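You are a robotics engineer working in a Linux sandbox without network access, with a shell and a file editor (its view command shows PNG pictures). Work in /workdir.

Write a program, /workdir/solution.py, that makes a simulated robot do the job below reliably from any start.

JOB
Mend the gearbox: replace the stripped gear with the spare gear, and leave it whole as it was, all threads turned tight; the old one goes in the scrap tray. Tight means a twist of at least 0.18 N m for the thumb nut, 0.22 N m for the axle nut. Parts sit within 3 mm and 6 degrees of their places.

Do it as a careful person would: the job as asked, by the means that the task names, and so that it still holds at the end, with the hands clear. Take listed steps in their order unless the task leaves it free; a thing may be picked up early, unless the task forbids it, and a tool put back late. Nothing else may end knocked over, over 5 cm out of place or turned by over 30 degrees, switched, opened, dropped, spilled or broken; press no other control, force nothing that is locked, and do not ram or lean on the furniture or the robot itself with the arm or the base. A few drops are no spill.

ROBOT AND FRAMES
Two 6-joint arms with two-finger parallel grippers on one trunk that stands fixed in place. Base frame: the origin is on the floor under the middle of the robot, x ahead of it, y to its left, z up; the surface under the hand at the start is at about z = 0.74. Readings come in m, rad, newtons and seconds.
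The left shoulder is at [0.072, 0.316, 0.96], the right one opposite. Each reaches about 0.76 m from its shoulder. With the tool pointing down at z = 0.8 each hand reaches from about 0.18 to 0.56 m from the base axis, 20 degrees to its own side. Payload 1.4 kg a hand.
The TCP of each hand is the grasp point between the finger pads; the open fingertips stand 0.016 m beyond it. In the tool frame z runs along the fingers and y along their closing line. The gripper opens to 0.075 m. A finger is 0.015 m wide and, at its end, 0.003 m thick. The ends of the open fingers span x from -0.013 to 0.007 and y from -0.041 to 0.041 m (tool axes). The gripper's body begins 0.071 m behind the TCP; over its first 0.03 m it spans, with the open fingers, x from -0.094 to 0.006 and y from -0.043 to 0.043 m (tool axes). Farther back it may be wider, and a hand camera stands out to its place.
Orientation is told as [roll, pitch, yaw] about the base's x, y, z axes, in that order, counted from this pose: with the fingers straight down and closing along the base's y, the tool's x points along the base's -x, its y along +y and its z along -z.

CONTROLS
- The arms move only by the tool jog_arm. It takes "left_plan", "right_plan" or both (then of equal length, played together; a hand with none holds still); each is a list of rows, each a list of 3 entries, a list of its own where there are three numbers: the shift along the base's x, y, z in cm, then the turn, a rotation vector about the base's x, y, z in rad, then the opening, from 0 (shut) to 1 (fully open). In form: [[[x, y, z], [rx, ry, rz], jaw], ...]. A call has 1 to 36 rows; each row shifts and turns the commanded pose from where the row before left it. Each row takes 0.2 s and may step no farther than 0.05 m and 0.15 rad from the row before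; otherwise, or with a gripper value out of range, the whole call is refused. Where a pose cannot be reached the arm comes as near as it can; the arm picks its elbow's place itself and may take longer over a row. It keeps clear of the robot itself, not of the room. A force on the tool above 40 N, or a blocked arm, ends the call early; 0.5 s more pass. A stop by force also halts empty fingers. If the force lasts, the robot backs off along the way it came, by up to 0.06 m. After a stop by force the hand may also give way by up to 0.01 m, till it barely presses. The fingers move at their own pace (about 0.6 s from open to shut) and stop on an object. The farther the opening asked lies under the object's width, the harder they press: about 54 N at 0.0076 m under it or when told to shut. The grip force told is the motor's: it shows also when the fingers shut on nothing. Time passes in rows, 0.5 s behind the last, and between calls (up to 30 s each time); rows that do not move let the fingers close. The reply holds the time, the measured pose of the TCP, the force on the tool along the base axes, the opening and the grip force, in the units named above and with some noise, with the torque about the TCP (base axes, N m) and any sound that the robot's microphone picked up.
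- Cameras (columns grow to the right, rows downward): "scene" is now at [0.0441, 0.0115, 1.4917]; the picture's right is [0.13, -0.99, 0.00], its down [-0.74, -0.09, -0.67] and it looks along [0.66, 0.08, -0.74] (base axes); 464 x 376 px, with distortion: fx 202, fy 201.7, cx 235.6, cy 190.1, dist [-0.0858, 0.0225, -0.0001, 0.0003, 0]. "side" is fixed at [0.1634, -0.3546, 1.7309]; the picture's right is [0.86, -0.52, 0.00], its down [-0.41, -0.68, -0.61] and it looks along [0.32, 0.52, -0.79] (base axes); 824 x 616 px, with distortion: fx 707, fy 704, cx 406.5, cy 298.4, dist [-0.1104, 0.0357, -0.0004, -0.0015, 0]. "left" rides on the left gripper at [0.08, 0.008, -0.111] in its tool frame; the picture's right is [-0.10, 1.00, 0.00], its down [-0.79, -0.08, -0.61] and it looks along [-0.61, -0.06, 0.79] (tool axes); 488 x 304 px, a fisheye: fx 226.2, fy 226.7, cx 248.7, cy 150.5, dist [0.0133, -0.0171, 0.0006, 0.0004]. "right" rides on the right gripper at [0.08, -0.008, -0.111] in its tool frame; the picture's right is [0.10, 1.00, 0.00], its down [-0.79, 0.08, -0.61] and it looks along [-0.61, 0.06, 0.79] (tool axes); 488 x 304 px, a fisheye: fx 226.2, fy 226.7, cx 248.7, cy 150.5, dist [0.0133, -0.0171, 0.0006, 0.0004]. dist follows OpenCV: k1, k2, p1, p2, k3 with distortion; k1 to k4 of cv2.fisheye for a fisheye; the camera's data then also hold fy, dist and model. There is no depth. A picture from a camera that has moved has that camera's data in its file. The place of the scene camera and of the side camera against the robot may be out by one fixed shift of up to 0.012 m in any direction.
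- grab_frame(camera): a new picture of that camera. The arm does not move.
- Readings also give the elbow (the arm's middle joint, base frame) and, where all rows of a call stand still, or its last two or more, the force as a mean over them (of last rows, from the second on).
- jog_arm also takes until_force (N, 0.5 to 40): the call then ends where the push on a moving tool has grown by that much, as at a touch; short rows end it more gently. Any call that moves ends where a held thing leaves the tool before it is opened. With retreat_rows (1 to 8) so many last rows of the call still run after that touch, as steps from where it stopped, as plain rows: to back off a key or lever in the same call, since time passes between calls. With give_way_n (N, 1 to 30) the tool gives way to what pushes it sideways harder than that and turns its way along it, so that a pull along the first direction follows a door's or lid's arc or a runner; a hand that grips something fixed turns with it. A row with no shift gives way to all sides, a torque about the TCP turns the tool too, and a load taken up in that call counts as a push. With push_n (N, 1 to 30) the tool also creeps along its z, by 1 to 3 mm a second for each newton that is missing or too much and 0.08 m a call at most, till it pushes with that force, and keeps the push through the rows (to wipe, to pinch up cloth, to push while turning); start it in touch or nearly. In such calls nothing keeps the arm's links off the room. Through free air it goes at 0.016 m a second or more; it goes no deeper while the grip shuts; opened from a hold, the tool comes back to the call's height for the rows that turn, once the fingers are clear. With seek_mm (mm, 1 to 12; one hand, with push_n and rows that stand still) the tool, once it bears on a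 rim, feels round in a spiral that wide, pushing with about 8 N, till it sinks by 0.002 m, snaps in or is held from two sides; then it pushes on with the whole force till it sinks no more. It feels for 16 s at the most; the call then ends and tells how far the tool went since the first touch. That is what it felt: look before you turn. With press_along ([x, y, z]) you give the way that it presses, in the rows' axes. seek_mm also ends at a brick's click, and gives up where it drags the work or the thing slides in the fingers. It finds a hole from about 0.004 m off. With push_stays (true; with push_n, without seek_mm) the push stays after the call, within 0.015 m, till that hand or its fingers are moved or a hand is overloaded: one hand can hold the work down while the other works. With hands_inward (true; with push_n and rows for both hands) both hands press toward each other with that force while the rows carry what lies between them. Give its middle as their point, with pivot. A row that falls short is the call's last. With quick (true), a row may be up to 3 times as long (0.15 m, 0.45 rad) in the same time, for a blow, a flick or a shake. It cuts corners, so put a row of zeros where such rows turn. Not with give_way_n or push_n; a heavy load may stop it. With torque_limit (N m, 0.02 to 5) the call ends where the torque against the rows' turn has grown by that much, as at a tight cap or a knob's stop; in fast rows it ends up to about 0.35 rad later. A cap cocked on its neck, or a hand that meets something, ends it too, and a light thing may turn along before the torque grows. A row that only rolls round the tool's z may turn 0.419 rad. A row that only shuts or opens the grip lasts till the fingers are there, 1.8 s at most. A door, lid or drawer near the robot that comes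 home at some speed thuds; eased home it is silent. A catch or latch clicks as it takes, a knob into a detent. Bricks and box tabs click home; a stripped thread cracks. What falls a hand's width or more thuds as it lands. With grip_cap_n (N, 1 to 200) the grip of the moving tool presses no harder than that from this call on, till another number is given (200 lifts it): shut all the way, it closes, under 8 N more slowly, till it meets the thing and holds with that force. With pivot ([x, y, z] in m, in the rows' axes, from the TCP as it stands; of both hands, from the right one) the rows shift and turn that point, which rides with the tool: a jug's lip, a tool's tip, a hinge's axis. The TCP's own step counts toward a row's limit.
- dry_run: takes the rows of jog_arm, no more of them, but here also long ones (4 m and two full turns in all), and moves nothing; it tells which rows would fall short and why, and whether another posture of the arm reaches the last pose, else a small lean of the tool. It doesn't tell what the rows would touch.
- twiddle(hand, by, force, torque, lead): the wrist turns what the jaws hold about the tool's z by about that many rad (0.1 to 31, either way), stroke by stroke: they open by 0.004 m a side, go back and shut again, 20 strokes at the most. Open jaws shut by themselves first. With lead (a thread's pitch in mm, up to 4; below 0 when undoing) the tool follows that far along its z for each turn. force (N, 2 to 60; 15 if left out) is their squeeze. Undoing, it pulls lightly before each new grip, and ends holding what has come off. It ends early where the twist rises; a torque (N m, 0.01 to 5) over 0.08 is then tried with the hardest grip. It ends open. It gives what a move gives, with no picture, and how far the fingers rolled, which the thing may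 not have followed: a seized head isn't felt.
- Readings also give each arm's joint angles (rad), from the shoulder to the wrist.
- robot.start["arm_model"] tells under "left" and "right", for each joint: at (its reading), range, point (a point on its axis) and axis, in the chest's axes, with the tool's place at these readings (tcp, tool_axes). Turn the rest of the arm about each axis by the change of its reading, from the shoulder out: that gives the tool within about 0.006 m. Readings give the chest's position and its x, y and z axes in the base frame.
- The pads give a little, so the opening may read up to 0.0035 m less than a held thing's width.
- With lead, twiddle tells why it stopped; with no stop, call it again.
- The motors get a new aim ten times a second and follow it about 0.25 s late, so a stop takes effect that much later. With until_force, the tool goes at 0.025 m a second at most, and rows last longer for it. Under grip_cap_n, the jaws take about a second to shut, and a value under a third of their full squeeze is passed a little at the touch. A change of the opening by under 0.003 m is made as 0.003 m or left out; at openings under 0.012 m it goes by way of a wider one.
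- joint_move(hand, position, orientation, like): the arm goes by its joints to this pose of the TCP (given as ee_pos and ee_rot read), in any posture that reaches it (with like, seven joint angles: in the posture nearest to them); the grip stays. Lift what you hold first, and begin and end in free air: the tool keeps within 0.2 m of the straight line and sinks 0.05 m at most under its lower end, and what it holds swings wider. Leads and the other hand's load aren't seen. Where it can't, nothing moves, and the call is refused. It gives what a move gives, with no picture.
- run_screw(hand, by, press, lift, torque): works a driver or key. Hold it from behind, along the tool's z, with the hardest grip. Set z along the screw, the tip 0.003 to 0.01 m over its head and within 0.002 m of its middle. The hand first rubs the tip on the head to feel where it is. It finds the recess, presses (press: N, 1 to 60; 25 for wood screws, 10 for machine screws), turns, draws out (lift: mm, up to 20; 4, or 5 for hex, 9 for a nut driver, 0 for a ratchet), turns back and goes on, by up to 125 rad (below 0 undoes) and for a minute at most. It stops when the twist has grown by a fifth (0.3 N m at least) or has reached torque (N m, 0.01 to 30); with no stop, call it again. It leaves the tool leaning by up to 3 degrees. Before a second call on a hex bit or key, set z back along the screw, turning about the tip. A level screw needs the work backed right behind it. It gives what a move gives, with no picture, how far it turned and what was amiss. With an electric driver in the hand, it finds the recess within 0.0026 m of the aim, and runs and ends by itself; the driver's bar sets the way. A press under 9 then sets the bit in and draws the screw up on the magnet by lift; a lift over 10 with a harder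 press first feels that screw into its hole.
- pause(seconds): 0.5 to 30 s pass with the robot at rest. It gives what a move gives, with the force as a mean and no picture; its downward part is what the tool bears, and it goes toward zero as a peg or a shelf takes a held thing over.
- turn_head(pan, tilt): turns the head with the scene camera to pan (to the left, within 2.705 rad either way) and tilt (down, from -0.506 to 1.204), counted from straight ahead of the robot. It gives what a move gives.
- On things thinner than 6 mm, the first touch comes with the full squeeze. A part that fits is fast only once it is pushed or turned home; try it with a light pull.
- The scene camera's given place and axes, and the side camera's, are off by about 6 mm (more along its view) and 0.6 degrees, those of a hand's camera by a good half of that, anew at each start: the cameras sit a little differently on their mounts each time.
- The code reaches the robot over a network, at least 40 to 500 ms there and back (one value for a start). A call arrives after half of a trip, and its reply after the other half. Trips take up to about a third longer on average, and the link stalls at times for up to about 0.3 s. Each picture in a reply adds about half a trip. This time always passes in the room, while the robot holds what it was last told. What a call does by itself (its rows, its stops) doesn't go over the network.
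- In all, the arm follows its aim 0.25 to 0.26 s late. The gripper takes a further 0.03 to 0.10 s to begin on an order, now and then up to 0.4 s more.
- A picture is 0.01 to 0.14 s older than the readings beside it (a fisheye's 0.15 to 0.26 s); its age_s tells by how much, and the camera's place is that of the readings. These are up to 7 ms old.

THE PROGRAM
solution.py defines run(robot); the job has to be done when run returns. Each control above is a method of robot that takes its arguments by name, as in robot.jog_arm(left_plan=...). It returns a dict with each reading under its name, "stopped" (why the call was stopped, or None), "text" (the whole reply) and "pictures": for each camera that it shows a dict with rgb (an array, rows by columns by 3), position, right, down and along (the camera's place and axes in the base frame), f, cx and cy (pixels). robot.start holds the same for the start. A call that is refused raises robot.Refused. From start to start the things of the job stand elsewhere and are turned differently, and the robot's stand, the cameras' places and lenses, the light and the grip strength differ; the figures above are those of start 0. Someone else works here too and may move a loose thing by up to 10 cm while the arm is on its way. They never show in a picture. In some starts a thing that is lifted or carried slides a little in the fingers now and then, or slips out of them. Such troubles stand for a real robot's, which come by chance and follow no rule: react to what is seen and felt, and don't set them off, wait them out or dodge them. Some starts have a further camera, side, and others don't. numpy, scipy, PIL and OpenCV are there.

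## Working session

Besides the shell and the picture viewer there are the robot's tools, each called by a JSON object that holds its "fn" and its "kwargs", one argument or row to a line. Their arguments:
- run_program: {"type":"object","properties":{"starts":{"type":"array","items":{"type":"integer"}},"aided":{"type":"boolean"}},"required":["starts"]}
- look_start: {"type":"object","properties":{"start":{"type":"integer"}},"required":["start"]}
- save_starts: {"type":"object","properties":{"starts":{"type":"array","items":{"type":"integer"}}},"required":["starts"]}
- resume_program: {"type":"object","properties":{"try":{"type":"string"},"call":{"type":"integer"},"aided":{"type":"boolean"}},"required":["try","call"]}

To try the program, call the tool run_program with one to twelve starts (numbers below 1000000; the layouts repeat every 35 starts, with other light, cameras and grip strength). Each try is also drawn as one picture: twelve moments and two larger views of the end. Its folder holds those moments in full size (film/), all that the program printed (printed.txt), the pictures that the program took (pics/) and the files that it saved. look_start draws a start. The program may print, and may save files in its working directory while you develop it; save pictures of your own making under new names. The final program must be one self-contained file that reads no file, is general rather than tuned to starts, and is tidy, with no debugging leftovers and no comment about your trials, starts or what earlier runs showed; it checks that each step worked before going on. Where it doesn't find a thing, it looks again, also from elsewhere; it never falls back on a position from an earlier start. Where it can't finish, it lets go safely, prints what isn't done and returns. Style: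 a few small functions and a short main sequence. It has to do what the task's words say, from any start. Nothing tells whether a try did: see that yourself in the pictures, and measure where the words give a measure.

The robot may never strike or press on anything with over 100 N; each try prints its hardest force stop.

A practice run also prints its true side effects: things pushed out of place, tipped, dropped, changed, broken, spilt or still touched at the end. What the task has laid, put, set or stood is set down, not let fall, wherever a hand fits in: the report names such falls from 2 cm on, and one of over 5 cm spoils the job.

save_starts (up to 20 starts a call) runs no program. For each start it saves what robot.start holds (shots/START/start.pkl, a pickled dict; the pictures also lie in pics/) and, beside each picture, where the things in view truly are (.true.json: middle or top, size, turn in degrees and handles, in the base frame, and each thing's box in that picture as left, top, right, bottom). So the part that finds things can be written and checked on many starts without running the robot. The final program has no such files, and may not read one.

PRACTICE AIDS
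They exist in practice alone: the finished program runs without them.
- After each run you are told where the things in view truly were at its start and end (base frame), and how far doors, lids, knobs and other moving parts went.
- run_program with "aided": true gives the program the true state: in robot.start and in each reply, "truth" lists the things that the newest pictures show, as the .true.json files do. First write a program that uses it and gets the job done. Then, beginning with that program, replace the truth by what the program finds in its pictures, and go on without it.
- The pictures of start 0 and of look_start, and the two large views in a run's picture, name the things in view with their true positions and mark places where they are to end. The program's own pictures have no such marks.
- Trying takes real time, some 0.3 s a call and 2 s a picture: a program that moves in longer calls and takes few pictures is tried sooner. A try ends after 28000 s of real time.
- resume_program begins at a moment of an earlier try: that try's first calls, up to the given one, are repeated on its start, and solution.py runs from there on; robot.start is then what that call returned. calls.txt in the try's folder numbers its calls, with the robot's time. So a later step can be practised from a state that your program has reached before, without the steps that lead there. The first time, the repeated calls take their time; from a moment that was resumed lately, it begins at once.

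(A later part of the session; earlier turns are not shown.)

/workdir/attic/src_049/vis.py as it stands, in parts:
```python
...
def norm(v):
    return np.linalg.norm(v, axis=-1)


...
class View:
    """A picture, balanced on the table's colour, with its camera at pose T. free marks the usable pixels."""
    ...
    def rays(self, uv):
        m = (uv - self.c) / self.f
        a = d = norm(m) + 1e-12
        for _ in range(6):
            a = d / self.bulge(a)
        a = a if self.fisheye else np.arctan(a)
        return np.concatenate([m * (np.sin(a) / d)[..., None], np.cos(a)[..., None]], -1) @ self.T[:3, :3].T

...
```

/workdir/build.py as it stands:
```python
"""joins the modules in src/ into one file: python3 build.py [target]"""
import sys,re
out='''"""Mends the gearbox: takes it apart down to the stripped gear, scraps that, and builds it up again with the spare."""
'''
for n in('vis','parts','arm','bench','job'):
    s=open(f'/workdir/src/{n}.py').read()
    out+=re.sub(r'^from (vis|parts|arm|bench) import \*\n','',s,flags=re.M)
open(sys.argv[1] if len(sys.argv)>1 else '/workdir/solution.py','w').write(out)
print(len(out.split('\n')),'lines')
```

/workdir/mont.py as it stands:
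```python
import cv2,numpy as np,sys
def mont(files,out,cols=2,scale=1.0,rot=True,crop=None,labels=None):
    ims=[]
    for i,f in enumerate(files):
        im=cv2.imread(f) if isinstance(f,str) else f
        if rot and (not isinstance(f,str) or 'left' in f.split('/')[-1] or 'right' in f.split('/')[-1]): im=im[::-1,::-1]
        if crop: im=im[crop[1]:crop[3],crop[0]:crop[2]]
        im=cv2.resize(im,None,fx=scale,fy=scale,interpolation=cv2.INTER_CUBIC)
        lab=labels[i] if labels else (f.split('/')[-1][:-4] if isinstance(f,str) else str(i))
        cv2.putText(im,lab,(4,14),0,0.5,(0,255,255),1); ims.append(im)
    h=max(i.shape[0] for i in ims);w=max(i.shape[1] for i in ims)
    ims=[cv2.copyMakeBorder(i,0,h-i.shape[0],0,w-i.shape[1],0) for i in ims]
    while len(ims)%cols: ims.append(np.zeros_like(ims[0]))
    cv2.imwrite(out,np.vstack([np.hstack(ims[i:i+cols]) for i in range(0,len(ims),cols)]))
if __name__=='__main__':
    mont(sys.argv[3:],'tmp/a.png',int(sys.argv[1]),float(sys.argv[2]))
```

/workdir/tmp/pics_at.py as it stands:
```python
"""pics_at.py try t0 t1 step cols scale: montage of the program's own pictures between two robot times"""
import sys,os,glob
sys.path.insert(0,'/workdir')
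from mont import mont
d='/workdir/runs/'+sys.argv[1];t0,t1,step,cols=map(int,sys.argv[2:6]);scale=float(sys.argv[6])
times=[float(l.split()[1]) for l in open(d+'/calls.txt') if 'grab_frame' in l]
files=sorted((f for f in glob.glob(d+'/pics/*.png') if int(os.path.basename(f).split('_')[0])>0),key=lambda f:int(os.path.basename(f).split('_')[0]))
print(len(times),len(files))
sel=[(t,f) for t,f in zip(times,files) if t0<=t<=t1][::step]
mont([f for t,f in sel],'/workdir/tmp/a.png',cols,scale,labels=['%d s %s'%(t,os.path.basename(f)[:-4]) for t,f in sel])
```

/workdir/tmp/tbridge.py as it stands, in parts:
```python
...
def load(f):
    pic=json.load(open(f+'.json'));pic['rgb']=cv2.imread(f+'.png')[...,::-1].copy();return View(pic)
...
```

{"fn": "run_program", "kwargs": {
  "starts": [204,205,206,207,208,209,210,211,212,213,214,215],
  "aided": true
}}

```text
start 204: the program ran to its end; ended at 4812 s after 2189 calls; force stops 0; side effects: none; picture: runs/049_start204/film.png
truly, at the start (base frame, m): spare gear middle [0.602, 0.059, 0.754], turned 27.0 degrees; output gear middle [0.507, 0.25, 0.827], turned -90.0 degrees; drive wheel middle [0.507, 0.25, 0.854], turned -90.0 degrees; bearing bridge middle [0.507, 0.217, 0.809], turned -90.0 degrees; spacer middle [0.507, 0.25, 0.877], turned -90.0 degrees; thumb nut middle [0.507, 0.298, 0.821], turned -90.0 degrees; thumb nut middle [0.507, 0.137, 0.821], turned -90.0 degrees; axle nut middle [0.507, 0.25, 0.891], turned -90.0 degrees; stripped gear middle [0.507, 0.207, 0.786], turned -90.0 degrees; scrap tray top [0.496, -0.277, 0.744], turned -73.0 degrees; scrap tray middle [0.496, -0.277, 0.754], turned -73.0 degrees
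truly, at the end (base frame, m): spare gear middle [0.507, 0.207, 0.786], turned 90.0 degrees; output gear middle [0.507, 0.25, 0.827], turned -92.0 degrees; drive wheel middle [0.508, 0.25, 0.854], turned -92.0 degrees; bearing bridge middle [0.507, 0.218, 0.809], turned -90.0 degrees; spacer middle [0.476, 0.253, 0.855], turned -68.0 degrees; thumb nut middle [0.507, 0.298, 0.821], turned 162.0 degrees; thumb nut middle [0.507, 0.137, 0.821], turned -138.0 degrees; axle nut middle [0.301, 0.261, 0.749], turned 176.0 degrees; stripped gear middle [0.5, -0.275, 0.758], turned -78.0 degrees; scrap tray top [0.496, -0.277, 0.744], turned -73.0 degrees; scrap tray middle [0.496, -0.277, 0.754], turned -73.0 degrees
Trouble (mine): DROP bridge at [-145.7  109.7   39.1] w 0
Trouble: the bridge left the fingers.
Trouble (mine): DROP spare gear at [  95.9 -189.1   43.7] w 0
Trouble: the spare gear left the fingers.
Trouble (mine): DROP far thumb nut at [-174.7   80.3   44.3] w 0
Trouble: the far thumb nut left the fingers.
Trouble (mine): DROP near thumb nut at [ -50.6 -112.    98.4] w 0
Trouble: the near thumb nut left the fingers.
Trouble (mine): DROP wheel at [-27.2 170.4  30. ] w 0
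Trouble: the wheel left the fingers.
Trouble (mine): DROP spacer at [ -1.1  -2.5 171.9] w 0
Trouble: the spacer left the fingers.
Trouble: the spacer is nowhere to be had.
Trouble: the spacer is nowhere to be had.
Trouble: the spacer is nowhere to be had.
Trouble: the spacer is nowhere to be had.
Trouble: the spacer is nowhere to be had.
For now, the spacer is nowhere to be had.
For now, the spacer is nowhere to be had.
Trouble: something is in the way of the fingers.
Trouble: something is in the way of the fingers.
Trouble: something is in the way of the fingers.
Trouble: something is in the way of the fingers.
Trouble: something is in the way of the fingers.
Trouble: something is in the way of the fingers.
Not done: the spacer is not in its place.
Not done: the axle nut is not in its place.

start 205: the program ran to its end; ended at 2878 s after 1171 calls; force stops 0; side effects: none; picture: runs/049_start205/film.png
truly, at the start (base frame, m): spare gear middle [0.453, 0.061, 0.754], turned -51.0 degrees; output gear middle [0.457, 0.3, 0.827], turned -90.0 degrees; drive wheel middle [0.457, 0.3, 0.854], turned -90.0 degrees; bearing bridge middle [0.457, 0.267, 0.809], turned -90.0 degrees; spacer middle [0.457, 0.3, 0.877], turned -90.0 degrees; thumb nut middle [0.457, 0.348, 0.821], turned -90.0 degrees; thumb nut middle [0.457, 0.187, 0.821], turned -90.0 degrees; axle nut middle [0.457, 0.3, 0.891], turned -90.0 degrees; stripped gear middle [0.457, 0.257, 0.786], turned -90.0 degrees; scrap tray top [0.58, -0.1, 0.744], turned -77.0 degrees; scrap tray middle [0.58, -0.1, 0.754], turned -77.0 degrees; leaflet middle [0.803, 0.128, 0.873], turned -90.0 degrees
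truly, at the end (base frame, m): spare gear middle [0.457, 0.257, 0.786], turned -126.0 degrees; output gear middle [0.457, 0.3, 0.827], turned -90.0 degrees; drive wheel middle [0.457, 0.3, 0.854], turned -90.0 degrees; bearing bridge middle [0.456, 0.268, 0.809], turned -90.0 degrees; spacer middle [0.457, 0.3, 0.877], turned -126.0 degrees; thumb nut middle [0.457, 0.348, 0.821], turned -19.0 degrees; thumb nut middle [0.457, 0.187, 0.821], turned 72.0 degrees; axle nut middle [0.457, 0.3, 0.891], turned 18.0 degrees; stripped gear middle [0.583, -0.102, 0.758], turned -115.0 degrees; scrap tray top [0.58, -0.1, 0.744], turned -77.0 degrees; scrap tray middle [0.58, -0.1, 0.754], turned -77.0 degrees
Trouble (mine): DROP spacer at [-29.1 -61.  139.9] w 0
Trouble: the spacer left the fingers.
Trouble (mine): DROP near thumb nut at [   2.8 -113.3   97.9] w 0
Trouble: the near thumb nut left the fingers.
Trouble: the output gear does not come over its pin as it is held.
Trouble (mine): DROP axle nut at [-17.  -13.5 171.1] w 0
Trouble: the axle nut left the fingers.

start 206: the program ran to its end; ended at 2395 s after 1024 calls; force stops 0; side effects: none; picture: runs/049_start206/film.png
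truly, at the start (base frame, m): spare gear middle [0.363, 0.174, 0.754], turned 175.0 degrees; output gear middle [0.457, 0.35, 0.827], turned -90.0 degrees; drive wheel middle [0.457, 0.35, 0.854], turned -90.0 degrees; bearing bridge middle [0.457, 0.317, 0.809], turned -90.0 degrees; spacer middle [0.457, 0.35, 0.877], turned -90.0 degrees; thumb nut middle [0.457, 0.237, 0.821], turned -90.0 degrees; axle nut middle [0.457, 0.35, 0.891], turned -90.0 degrees; stripped gear middle [0.457, 0.307, 0.786], turned -90.0 degrees; scrap tray top [0.55, -0.023, 0.744], turned -94.0 degrees; scrap tray middle [0.55, -0.023, 0.754], turned -94.0 degrees
truly, at the end (base frame, m): spare gear middle [0.457, 0.307, 0.786], turned 126.0 degrees; output gear middle [0.457, 0.35, 0.827], turned -90.0 degrees; drive wheel middle [0.457, 0.35, 0.854], turned -150.0 degrees; bearing bridge middle [0.457, 0.317, 0.809], turned -90.0 degrees; spacer middle [0.457, 0.35, 0.877], turned -91.0 degrees; thumb nut middle [0.457, 0.237, 0.821], turned -127.0 degrees; axle nut middle [0.457, 0.35, 0.891], turned -51.0 degrees; stripped gear middle [0.55, -0.026, 0.758], turned -20.0 degrees; scrap tray top [0.55, -0.023, 0.744], turned -94.0 degrees; leaflet middle [0.715, 0.31, 0.873], turned -77.0 degrees; scrap tray middle [0.55, -0.023, 0.754], turned -94.0 degrees
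Trouble (mine): DROP axle nut at [-103.9 -103.4   64.5] w 0
Trouble: the axle nut left the fingers.
Trouble (mine): DROP output gear at [-118.5  -48.8   70.9] w 0
Trouble: the output gear left the fingers.
Trouble (mine): DROP near thumb nut at [  52.7 -178.8   43.3] w 0
Trouble: the near thumb nut left the fingers.

start 207: the program ran to its end; ended at 2946 s after 1050 calls; force stops 0; side effects: none; picture: runs/049_start207/film.png
truly, at the start (base frame, m): spare gear middle [0.429, 0.14, 0.754], turned 107.0 degrees; output gear middle [0.507, 0.3, 0.827], turned -90.0 degrees; drive wheel middle [0.507, 0.3, 0.854], turned -90.0 degrees; bearing bridge middle [0.507, 0.267, 0.809], turned -90.0 degrees; spacer middle [0.507, 0.3, 0.877], turned -90.0 degrees; thumb nut middle [0.507, 0.187, 0.821], turned -90.0 degrees; axle nut middle [0.507, 0.3, 0.891], turned -90.0 degrees; stripped gear middle [0.507, 0.257, 0.786], turned -90.0 degrees; scrap tray top [0.539, -0.161, 0.744], turned -72.0 degrees; scrap tray middle [0.539, -0.161, 0.754], turned -72.0 degrees; leaflet middle [0.831, 0.231, 0.873], turned -80.0 degrees
truly, at the end (base frame, m): spare gear middle [0.507, 0.257, 0.786], turned 89.0 degrees; output gear middle [0.507, 0.3, 0.827], turned -90.0 degrees; drive wheel middle [0.507, 0.3, 0.854], turned -90.0 degrees; bearing bridge middle [0.507, 0.268, 0.809], turned -90.0 degrees; spacer middle [0.507, 0.301, 0.877], turned -120.0 degrees; thumb nut middle [0.507, 0.187, 0.821], turned 69.0 degrees; axle nut middle [0.507, 0.3, 0.891], turned 17.0 degrees; stripped gear middle [0.539, -0.163, 0.758], turned -104.0 degrees; scrap tray top [0.539, -0.161, 0.744], turned -72.0 degrees; scrap tray middle [0.539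, -0.161, 0.754], turned -72.0 degrees
Trouble (mine): DROP axle nut at [-118.4  -38.2   79.8] w 0
Trouble: the axle nut left the fingers.

start 208: the program ran to its end; ended at 3160 s after 1406 calls; force stops 0; side effects: none; picture: runs/049_start208/film.png
truly, at the start (base frame, m): spare gear middle [0.544, 0.337, 0.754], turned 65.0 degrees; output gear middle [0.457, 0.3, 0.827], turned -90.0 degrees; drive wheel middle [0.457, 0.3, 0.854], turned -90.0 degrees; bearing bridge middle [0.457, 0.267, 0.809], turned -90.0 degrees; spacer middle [0.457, 0.3, 0.877], turned -90.0 degrees; thumb nut middle [0.457, 0.348, 0.821], turned -90.0 degrees; thumb nut middle [0.457, 0.187, 0.821], turned -90.0 degrees; axle nut middle [0.457, 0.3, 0.891], turned -90.0 degrees; stripped gear middle [0.457, 0.257, 0.786], turned -90.0 degrees; scrap tray top [0.668, -0.217, 0.744], turned -87.0 degrees; scrap tray middle [0.668, -0.217, 0.754], turned -87.0 degrees; leaflet middle [0.779, 0.17, 0.873], turned -99.0 degrees
truly, at the end (base frame, m): spare gear middle [0.457, 0.257, 0.786], turned 89.0 degrees; output gear middle [0.457, 0.3, 0.827], turned -90.0 degrees; drive wheel middle [0.457, 0.3, 0.854], turned -90.0 degrees; bearing bridge middle [0.457, 0.267, 0.809], turned -91.0 degrees; spacer middle [0.457, 0.3, 0.877], turned -76.0 degrees; thumb nut middle [0.457, 0.348, 0.821], turned -176.0 degrees; thumb nut middle [0.457, 0.187, 0.821], turned -154.0 degrees; axle nut middle [0.457, 0.3, 0.891], turned 22.0 degrees; stripped gear middle [0.672, -0.217, 0.758], turned -90.0 degrees; scrap tray top [0.668, -0.217, 0.744], turned -87.0 degrees; scrap tray middle [0.668, -0.217, 0.754], turned -87.0 degrees
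Trouble (mine): DROP near thumb nut at [   3.5 -176.3   53.7] w 0
Trouble: the near thumb nut left the fingers.
Trouble: the near thumb nut left the fingers.
Trouble (mine): DROP spare gear at [ 34.1  -9.2 171.4] w 0
Trouble: the spare gear left the fingers.
Trouble: the far thumb nut left the fingers.

start 209: the program ran to its end; ended at 3406 s after 1356 calls; force stops 0; side effects: none; picture: runs/049_start209/film.png
truly, at the start (base frame, m): spare gear middle [0.639, 0.26, 0.754], turned 93.0 degrees; output gear middle [0.457, 0.3, 0.827], turned -90.0 degrees; drive wheel middle [0.457, 0.3, 0.854], turned -90.0 degrees; bearing bridge middle [0.457, 0.267, 0.809], turned -90.0 degrees; spacer middle [0.457, 0.3, 0.877], turned -90.0 degrees; thumb nut middle [0.457, 0.348, 0.821], turned -90.0 degrees; thumb nut middle [0.457, 0.187, 0.821], turned -90.0 degrees; axle nut middle [0.457, 0.3, 0.891], turned -90.0 degrees; stripped gear middle [0.457, 0.257, 0.786], turned -90.0 degrees; scrap tray top [0.546, -0.186, 0.744], turned -85.0 degrees; scrap tray middle [0.546, -0.186, 0.754], turned -85.0 degrees
truly, at the end (base frame, m): spare gear middle [0.457, 0.257, 0.786], turned 160.0 degrees; output gear middle [0.457, 0.3, 0.827], turned 150.0 degrees; drive wheel middle [0.457, 0.299, 0.854], turned -90.0 degrees; bearing bridge middle [0.457, 0.267, 0.809], turned -90.0 degrees; spacer middle [0.457, 0.3, 0.877], turned -151.0 degrees; thumb nut middle [0.457, 0.348, 0.821], turned -71.0 degrees; thumb nut middle [0.457, 0.187, 0.821], turned -135.0 degrees; axle nut middle [0.457, 0.3, 0.891], turned -128.0 degrees; stripped gear middle [0.548, -0.186, 0.758], turned -79.0 degrees; scrap tray top [0.546, -0.186, 0.744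], turned -85.0 degrees; scrap tray middle [0.546, -0.186, 0.754], turned -85.0 degrees
Trouble (mine): DROP spacer at [ -74.4 -120.9   86.8] w 0
Trouble: the spacer left the fingers.
Trouble (mine): DROP near thumb nut at [ -20.6 -118.2  105.9] w 0
Trouble: the near thumb nut left the fingers.
Trouble (mine): DROP output gear at [ -1.8  -2.1 173.3] w 0
Trouble: the output gear left the fingers.
Trouble (mine): DROP spacer at [-25.9 -51.7 155.8] w 0
Trouble: the spacer left the fingers.

start 210: the program ran to its end; ended at 3225 s after 1361 calls; force stops 0; side effects: none; picture: runs/049_start210/film.png
truly, at the start (base frame, m): spare gear middle [0.614, 0.213, 0.754], turned -5.0 degrees; output gear middle [0.507, 0.35, 0.827], turned -90.0 degrees; drive wheel middle [0.507, 0.35, 0.854], turned -90.0 degrees; bearing bridge middle [0.507, 0.317, 0.809], turned -90.0 degrees; spacer middle [0.507, 0.35, 0.877], turned -90.0 degrees; thumb nut middle [0.507, 0.398, 0.821], turned -90.0 degrees; thumb nut middle [0.507, 0.237, 0.821], turned -90.0 degrees; axle nut middle [0.507, 0.35, 0.891], turned -90.0 degrees; stripped gear middle [0.507, 0.307, 0.786], turned -90.0 degrees; scrap tray top [0.54, -0.203, 0.744], turned -88.0 degrees; scrap tray middle [0.54, -0.203, 0.754], turned -88.0 degrees
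truly, at the end (base frame, m): spare gear middle [0.507, 0.307, 0.786], turned 18.0 degrees; output gear middle [0.507, 0.35, 0.827], turned -90.0 degrees; drive wheel middle [0.507, 0.351, 0.854], turned -90.0 degrees; bearing bridge middle [0.507, 0.318, 0.809], turned -90.0 degrees; spacer middle [0.507, 0.35, 0.877], turned -91.0 degrees; thumb nut middle [0.507, 0.398, 0.821], turned -29.0 degrees; thumb nut middle [0.507, 0.237, 0.821], turned -69.0 degrees; axle nut middle [0.507, 0.35, 0.891], turned -125.0 degrees; stripped gear middle [0.543, -0.201, 0.758], turned -19.0 degrees; scrap tray top [0.54, -0.203, 0.744], turned -88.0 degrees; scrap tray middle [0.54, -0.203, 0.754], turned -88.0 degrees
Trouble (mine): DROP output gear at [-42.8  56.8 141.4] w 0
Trouble: the output gear left the fingers.
Trouble: the output gear left the fingers.
Trouble: the output gear does not go on.

start 211: the program ran to its end; ended at 2397 s after 935 calls; force stops 0; side effects: none; picture: runs/049_start211/film.png
truly, at the start (base frame, m): spare gear middle [0.388, 0.234, 0.754], turned -78.0 degrees; output gear middle [0.457, 0.35, 0.827], turned -90.0 degrees; drive wheel middle [0.457, 0.35, 0.854], turned -90.0 degrees; bearing bridge middle [0.457, 0.317, 0.809], turned -90.0 degrees; spacer middle [0.457, 0.35, 0.877], turned -90.0 degrees; thumb nut middle [0.457, 0.398, 0.821], turned -90.0 degrees; thumb nut middle [0.457, 0.237, 0.821], turned -90.0 degrees; axle nut middle [0.457, 0.35, 0.891], turned -90.0 degrees; stripped gear middle [0.457, 0.307, 0.786], turned -90.0 degrees; scrap tray top [0.618, -0.167, 0.744], turned -106.0 degrees; scrap tray middle [0.618, -0.167, 0.754], turned -106.0 degrees
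truly, at the end (base frame, m): spare gear middle [0.457, 0.307, 0.786], turned -127.0 degrees; output gear middle [0.457, 0.35, 0.827], turned -90.0 degrees; drive wheel middle [0.458, 0.35, 0.854], turned -90.0 degrees; bearing bridge middle [0.458, 0.318, 0.809], turned -90.0 degrees; spacer middle [0.457, 0.35, 0.877], turned -61.0 degrees; thumb nut middle [0.457, 0.398, 0.821], turned 3.0 degrees; thumb nut middle [0.457, 0.237, 0.821], turned -70.0 degrees; axle nut middle [0.457, 0.35, 0.891], turned -47.0 degrees; stripped gear middle [0.621, -0.169, 0.758], turned -102.0 degrees; scrap tray top [0.618, -0.167, 0.744], turned -106.0 degrees; scrap tray middle [0.618, -0.167, 0.754], turned -106.0 degrees

start 212: the program ran to its end; ended at 2612 s after 1037 calls; force stops 0; side effects: none; picture: runs/049_start212/film.png
truly, at the start (base frame, m): spare gear middle [0.601, 0.185, 0.754], turned -179.0 degrees; output gear middle [0.457, 0.35, 0.827], turned -90.0 degrees; drive wheel middle [0.457, 0.35, 0.854], turned -90.0 degrees; bearing bridge middle [0.457, 0.317, 0.809], turned -90.0 degrees; spacer middle [0.457, 0.35, 0.877], turned -90.0 degrees; thumb nut middle [0.457, 0.237, 0.821], turned -90.0 degrees; axle nut middle [0.457, 0.35, 0.891], turned -90.0 degrees; stripped gear middle [0.457, 0.307, 0.786], turned -90.0 degrees; scrap tray top [0.584, -0.185, 0.744], turned -65.0 degrees; scrap tray middle [0.584, -0.185, 0.754], turned -65.0 degrees
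truly, at the end (base frame, m): spare gear middle [0.457, 0.307, 0.786], turned 162.0 degrees; output gear middle [0.457, 0.35, 0.827], turned -90.0 degrees; drive wheel middle [0.457, 0.35, 0.854], turned -30.0 degrees; bearing bridge middle [0.456, 0.317, 0.809], turned -90.0 degrees; spacer middle [0.457, 0.35, 0.877], turned -86.0 degrees; thumb nut middle [0.457, 0.237, 0.821], turned -72.0 degrees; axle nut middle [0.457, 0.35, 0.891], turned -120.0 degrees; stripped gear middle [0.587, -0.184, 0.758], turned -31.0 degrees; scrap tray top [0.584, -0.185, 0.744], turned -65.0 degrees; scrap tray middle [0.584, -0.185, 0.754], turned -65.0 degrees
Trouble (mine): DROP wheel at [ -6.2 102.8 115.5] w 0
Trouble: the wheel left the fingers.
Trouble (mine): DROP bridge at [-81.   64.5 108.9] w 0
Trouble: the bridge left the fingers.
Trouble (mine): DROP spacer at [ -58.7 -195.8   46.5] w 0
Trouble: the spacer left the fingers.

start 213: the program ran to its end; ended at 3194 s after 1330 calls; force stops 0; side effects: none; picture: runs/049_start213/film.png
truly, at the start (base frame, m): spare gear middle [0.459, 0.18, 0.754], turned -82.0 degrees; output gear middle [0.457, 0.4, 0.827], turned -90.0 degrees; drive wheel middle [0.457, 0.4, 0.854], turned -90.0 degrees; bearing bridge middle [0.457, 0.367, 0.809], turned -90.0 degrees; spacer middle [0.457, 0.4, 0.877], turned -90.0 degrees; thumb nut middle [0.457, 0.448, 0.821], turned -90.0 degrees; thumb nut middle [0.457, 0.287, 0.821], turned -90.0 degrees; axle nut middle [0.457, 0.4, 0.891], turned -90.0 degrees; stripped gear middle [0.457, 0.357, 0.786], turned -90.0 degrees; scrap tray top [0.589, -0.101, 0.744], turned -124.0 degrees; scrap tray middle [0.589, -0.101, 0.754], turned -124.0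 degrees
truly, at the end (base frame, m): spare gear middle [0.457, 0.357, 0.786], turned -126.0 degrees; output gear middle [0.457, 0.4, 0.827], turned -30.0 degrees; drive wheel middle [0.457, 0.4, 0.854], turned -150.0 degrees; bearing bridge middle [0.457, 0.367, 0.809], turned -90.0 degrees; spacer middle [0.457, 0.399, 0.877], turned -95.0 degrees; thumb nut middle [0.457, 0.448, 0.821], turned -17.0 degrees; thumb nut middle [0.457, 0.287, 0.821], turned -82.0 degrees; axle nut middle [0.457, 0.4, 0.891], turned 94.0 degrees; stripped gear middle [0.594, -0.103, 0.758], turned -88.0 degrees; scrap tray top [0.589, -0.101, 0.744], turned -124.0 degrees; scrap tray middle [0.589, -0.101, 0.754], turned -124.0 degrees
Trouble (mine): DROP spacer at [ -5.1 -13.7 173.6] w 0
Trouble: the spacer left the fingers.
Trouble (mine): DROP wheel at [  2.1  -1.3 148.8] w 0
Trouble: the wheel left the fingers.
Trouble (mine): DROP bridge at [-138.6  122.6   39.8] w 0
Trouble: the bridge left the fingers.
Trouble (mine): DROP output gear at [-84.4 -28.4  97.7] w 0
Trouble: the output gear left the fingers.
Trouble: the left arm was stopped: out of reach.
Trouble: the left arm was stopped: out of reach.
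Trouble: the left arm was stopped: stopped in row 16 (left hand): the arm was blocked (forearm on something ou
Trouble (mine): DROP stripped gear at [   7.5 -314.6   23.2] w 0
Trouble: the stripped gear left the fingers.
Trouble (mine): DROP far thumb nut at [85.5 57.9 55.8] w 0
Trouble: the far thumb nut left the fingers.
Trouble (mine): DROP axle nut at [-80.5 -99.2  74.3] w 0
Trouble: the axle nut left the fingers.

start 214: the program ran to its end; ended at 3026 s after 1625 calls; force stops 0; side effects: none; picture: runs/049_start214/film.png
truly, at the start (base frame, m): spare gear middle [0.633, 0.081, 0.754], turned -140.0 degrees; output gear middle [0.507, 0.25, 0.827], turned -90.0 degrees; drive wheel middle [0.507, 0.25, 0.854], turned -90.0 degrees; bearing bridge middle [0.507, 0.217, 0.809], turned -90.0 degrees; spacer middle [0.507, 0.25, 0.877], turned -90.0 degrees; thumb nut middle [0.507, 0.298, 0.821], turned -90.0 degrees; thumb nut middle [0.507, 0.137, 0.821], turned -90.0 degrees; axle nut middle [0.507, 0.25, 0.891], turned -90.0 degrees; stripped gear middle [0.507, 0.207, 0.786], turned -90.0 degrees; scrap tray top [0.625, -0.177, 0.744], turned -107.0 degrees; scrap tray middle [0.625, -0.177, 0.754], turned -107.0 degrees
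truly, at the end (base frame, m): spare gear middle [0.507, 0.207, 0.786], turned 161.0 degrees; output gear middle [0.507, 0.25, 0.827], turned -90.0 degrees; drive wheel middle [0.507, 0.25, 0.854], turned -90.0 degrees; bearing bridge middle [0.507, 0.218, 0.809], turned -90.0 degrees; spacer middle [0.507, 0.25, 0.877], turned -120.0 degrees; thumb nut middle [0.507, 0.137, 0.821], turned 65.0 degrees; axle nut middle [0.507, 0.25, 0.891], turned 66.0 degrees; stripped gear middle [0.627, -0.175, 0.758], turned -112.0 degrees; scrap tray top [0.625, -0.177, 0.744], turned -107.0 degrees; scrap tray middle [0.625, -0.177, 0.754], turned -107.0 degrees
Trouble: the left camera does not show the fingers.
Trouble: the left camera does not show the fingers.
Trouble (mine): DROP near thumb nut at [-125.6  -87.2   46.2] w 0
Trouble: the near thumb nut left the fingers.
Trouble: the near thumb nut left the fingers.
Trouble (mine): DROP near thumb nut at [-167.9  -38.9   48.2] w 0
Trouble: the near thumb nut left the fingers.
Trouble: the left arm was stopped: stopped in row 21 (left hand): the arm was blocked; the commanded pose is n
Trouble (mine): DROP stripped gear at [-146.5 -292.6   47.6] w 0
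Trouble: the stripped gear left the fingers.

start 215: the program ran to its end; ended at 3000 s after 1358 calls; force stops 1, the hardest at 40 N; side effects: none; picture: runs/049_start215/film.png
truly, at the start (base frame, m): spare gear middle [0.443, 0.128, 0.754], turned -30.0 degrees; output gear middle [0.457, 0.35, 0.827], turned -90.0 degrees; drive wheel middle [0.457, 0.35, 0.854], turned -90.0 degrees; bearing bridge middle [0.457, 0.317, 0.809], turned -90.0 degrees; spacer middle [0.457, 0.35, 0.877], turned -90.0 degrees; thumb nut middle [0.457, 0.398, 0.821], turned -90.0 degrees; thumb nut middle [0.457, 0.237, 0.821], turned -90.0 degrees; axle nut middle [0.457, 0.35, 0.891], turned -90.0 degrees; stripped gear middle [0.457, 0.307, 0.786], turned -90.0 degrees; scrap tray top [0.598, -0.053, 0.744], turned -88.0 degrees; scrap tray middle [0.598, -0.053, 0.754], turned -88.0 degrees
truly, at the end (base frame, m): spare gear middle [0.457, 0.307, 0.786], turned -55.0 degrees; output gear middle [0.457, 0.35, 0.827], turned -90.0 degrees; drive wheel middle [0.457, 0.35, 0.854], turned -150.0 degrees; bearing bridge middle [0.457, 0.317, 0.809], turned -90.0 degrees; spacer middle [0.457, 0.35, 0.877], turned -121.0 degrees; thumb nut middle [0.457, 0.398, 0.821], turned 124.0 degrees; thumb nut middle [0.457, 0.237, 0.821], turned -67.0 degrees; axle nut middle [0.457, 0.35, 0.891], turned -119.0 degrees; stripped gear middle [0.599, -0.054, 0.758], turned 162.0 degrees; scrap tray top [0.598, -0.053, 0.744], turned -88.0 degrees
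Trouble: the axle nut left the fingers.
Trouble: the fingers missed the axle nut.
Trouble (mine): DROP axle nut at [-157.7 -156.7   60.5] w 0
Trouble: the axle nut left the fingers.
Trouble (mine): DROP stripped gear at [  1.8 -43.3 166.7] w 0
Trouble: the stripped gear left the fingers.
Trouble: the bridge left the fingers.
Trouble (mine): DROP far thumb nut at [ 44.3  49.7 105.1] w 0
Trouble: the far thumb nut left the fingers.
Trouble (mine): DROP wheel at [ 11.7 148.5 109.5] w 0
Trouble: the wheel left the fingers.
```

```bash
cd /workdir && python3 build.py; cd tmp; python3 - <<'E'
from unaided import *
ps={}
for c in('scene','side'):
    p=json.load(open(f'/workdir/start0/pics/000_{c}.json'));p['rgb']=np.array(Image.open(f'/workdir/start0/pics/000_{c}.png').convert('RGB'));ps[c]=View(p)
V=ps['side']
def on(uv,z): r=V.rays(np.array([uv],float))[0];return V.T[:3,3]+r*(z-V.T[2,3])/r[2]
bl,br,tl,tr=on((468,226),.74),on((599,373),.74),on((547,82),1.005),on((717,236),1.005)
print(bl*1e3,br*1e3,tl*1e3,tr*1e3,'width',norm(bl-br),norm(tl-tr),'overhang',norm((tl-bl)[:2]),norm((tr-br)[:2]),'flap',norm(on((682,328),.74)-br))
E
grep -n "calibrate" ../runs/049_start214/trace.txt | cut -c1-120; grep -h "calibrate" ../runs/0{40,41,46,49}*/trace.txt | awk '{print $4}' | sort -n | awk '{a[NR]=$1} END{for(i=1;i<=20;i++) printf "%s ",a[i]; print "... median",a[int(NR/2)],"n",NR}'
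```

```text
1911 lines
[751.7 389.3 740. ] [749.8   1.2 740. ] [ 907.3  405.2 1005. ] [ 889.9   -8.1 1005. ] width 0.3880492271075169 0.41364944828445277 overhang 0.15644238132076138 0.14036130658004775 flap 0.18595043886221377
4:4  calibrate right 0.9 [ 0.9  1.5 -3.4 -3.2 -3.3  0.8]
7:8  calibrate left 0.01 [-2.1  3.4 -2.2 -1.8 -2.9 -0.4]
9:10  calibrate left 0.04 [-1.8  3.3 -2.5 -1.6 -3.4 -0.1]
11:12  calibrate left 0.01 [-2.   3.4 -2.3 -1.6 -3.1 -0.5]
17:18  calibrate right 0.91 [ 0.8  1.5 -3.5 -2.9 -3.   0.9]
20:22  calibrate left 0.01 [-2.1  3.4 -2.2 -1.8 -2.9 -0.6]
22:24  calibrate left 0.04 [-1.6  3.3 -2.8 -1.3 -3.5 -0.1]
24:26  calibrate left 0.01 [-2.3  3.5 -1.8 -1.4 -3.1 -0.6]
30:32  calibrate right 0.91 [ 0.9  1.5 -3.5 -3.2 -3.3  0.9]
33:36  calibrate left 0.01 [-2.   3.4 -2.3 -1.7 -2.9 -0.5]
35:38  calibrate left 0.04 [-1.7  3.3 -2.7 -1.4 -3.5 -0.1]
37:40  calibrate left 0.85 [-6.4  4.7  4.5 -2.3  0.4 -1.7]
0.01 0.01 0.01 0.01 0.01 0.04 0.04 0.04 0.66 0.68 0.69 0.7 0.74 0.74 0.76 0.78 0.8 0.81 0.82 0.84 ... median 0.89 n 106
```

```bash
cd /workdir && ls runs/049_start214/pics | sort -n | head -30 | tr '\n' ' '; python3 tmp/pics_at.py 049_start214 0 140 1 4 0.75
```

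```text
000_left.json 000_left.png 000_right.json 000_right.png 000_scene.json 000_scene.png 000_side.json 000_side.png 005_right.json 005_right.png 010_left.json 010_left.png 012_left.json 012_left.png 015_left.json 015_left.png 022_right.json 022_right.png 027_left.json 027_left.png 029_left.json 029_left.png 032_left.json 032_left.png 039_right.json 039_right.png 044_left.json 044_left.png 046_left.json 046_left.png 215 215
```

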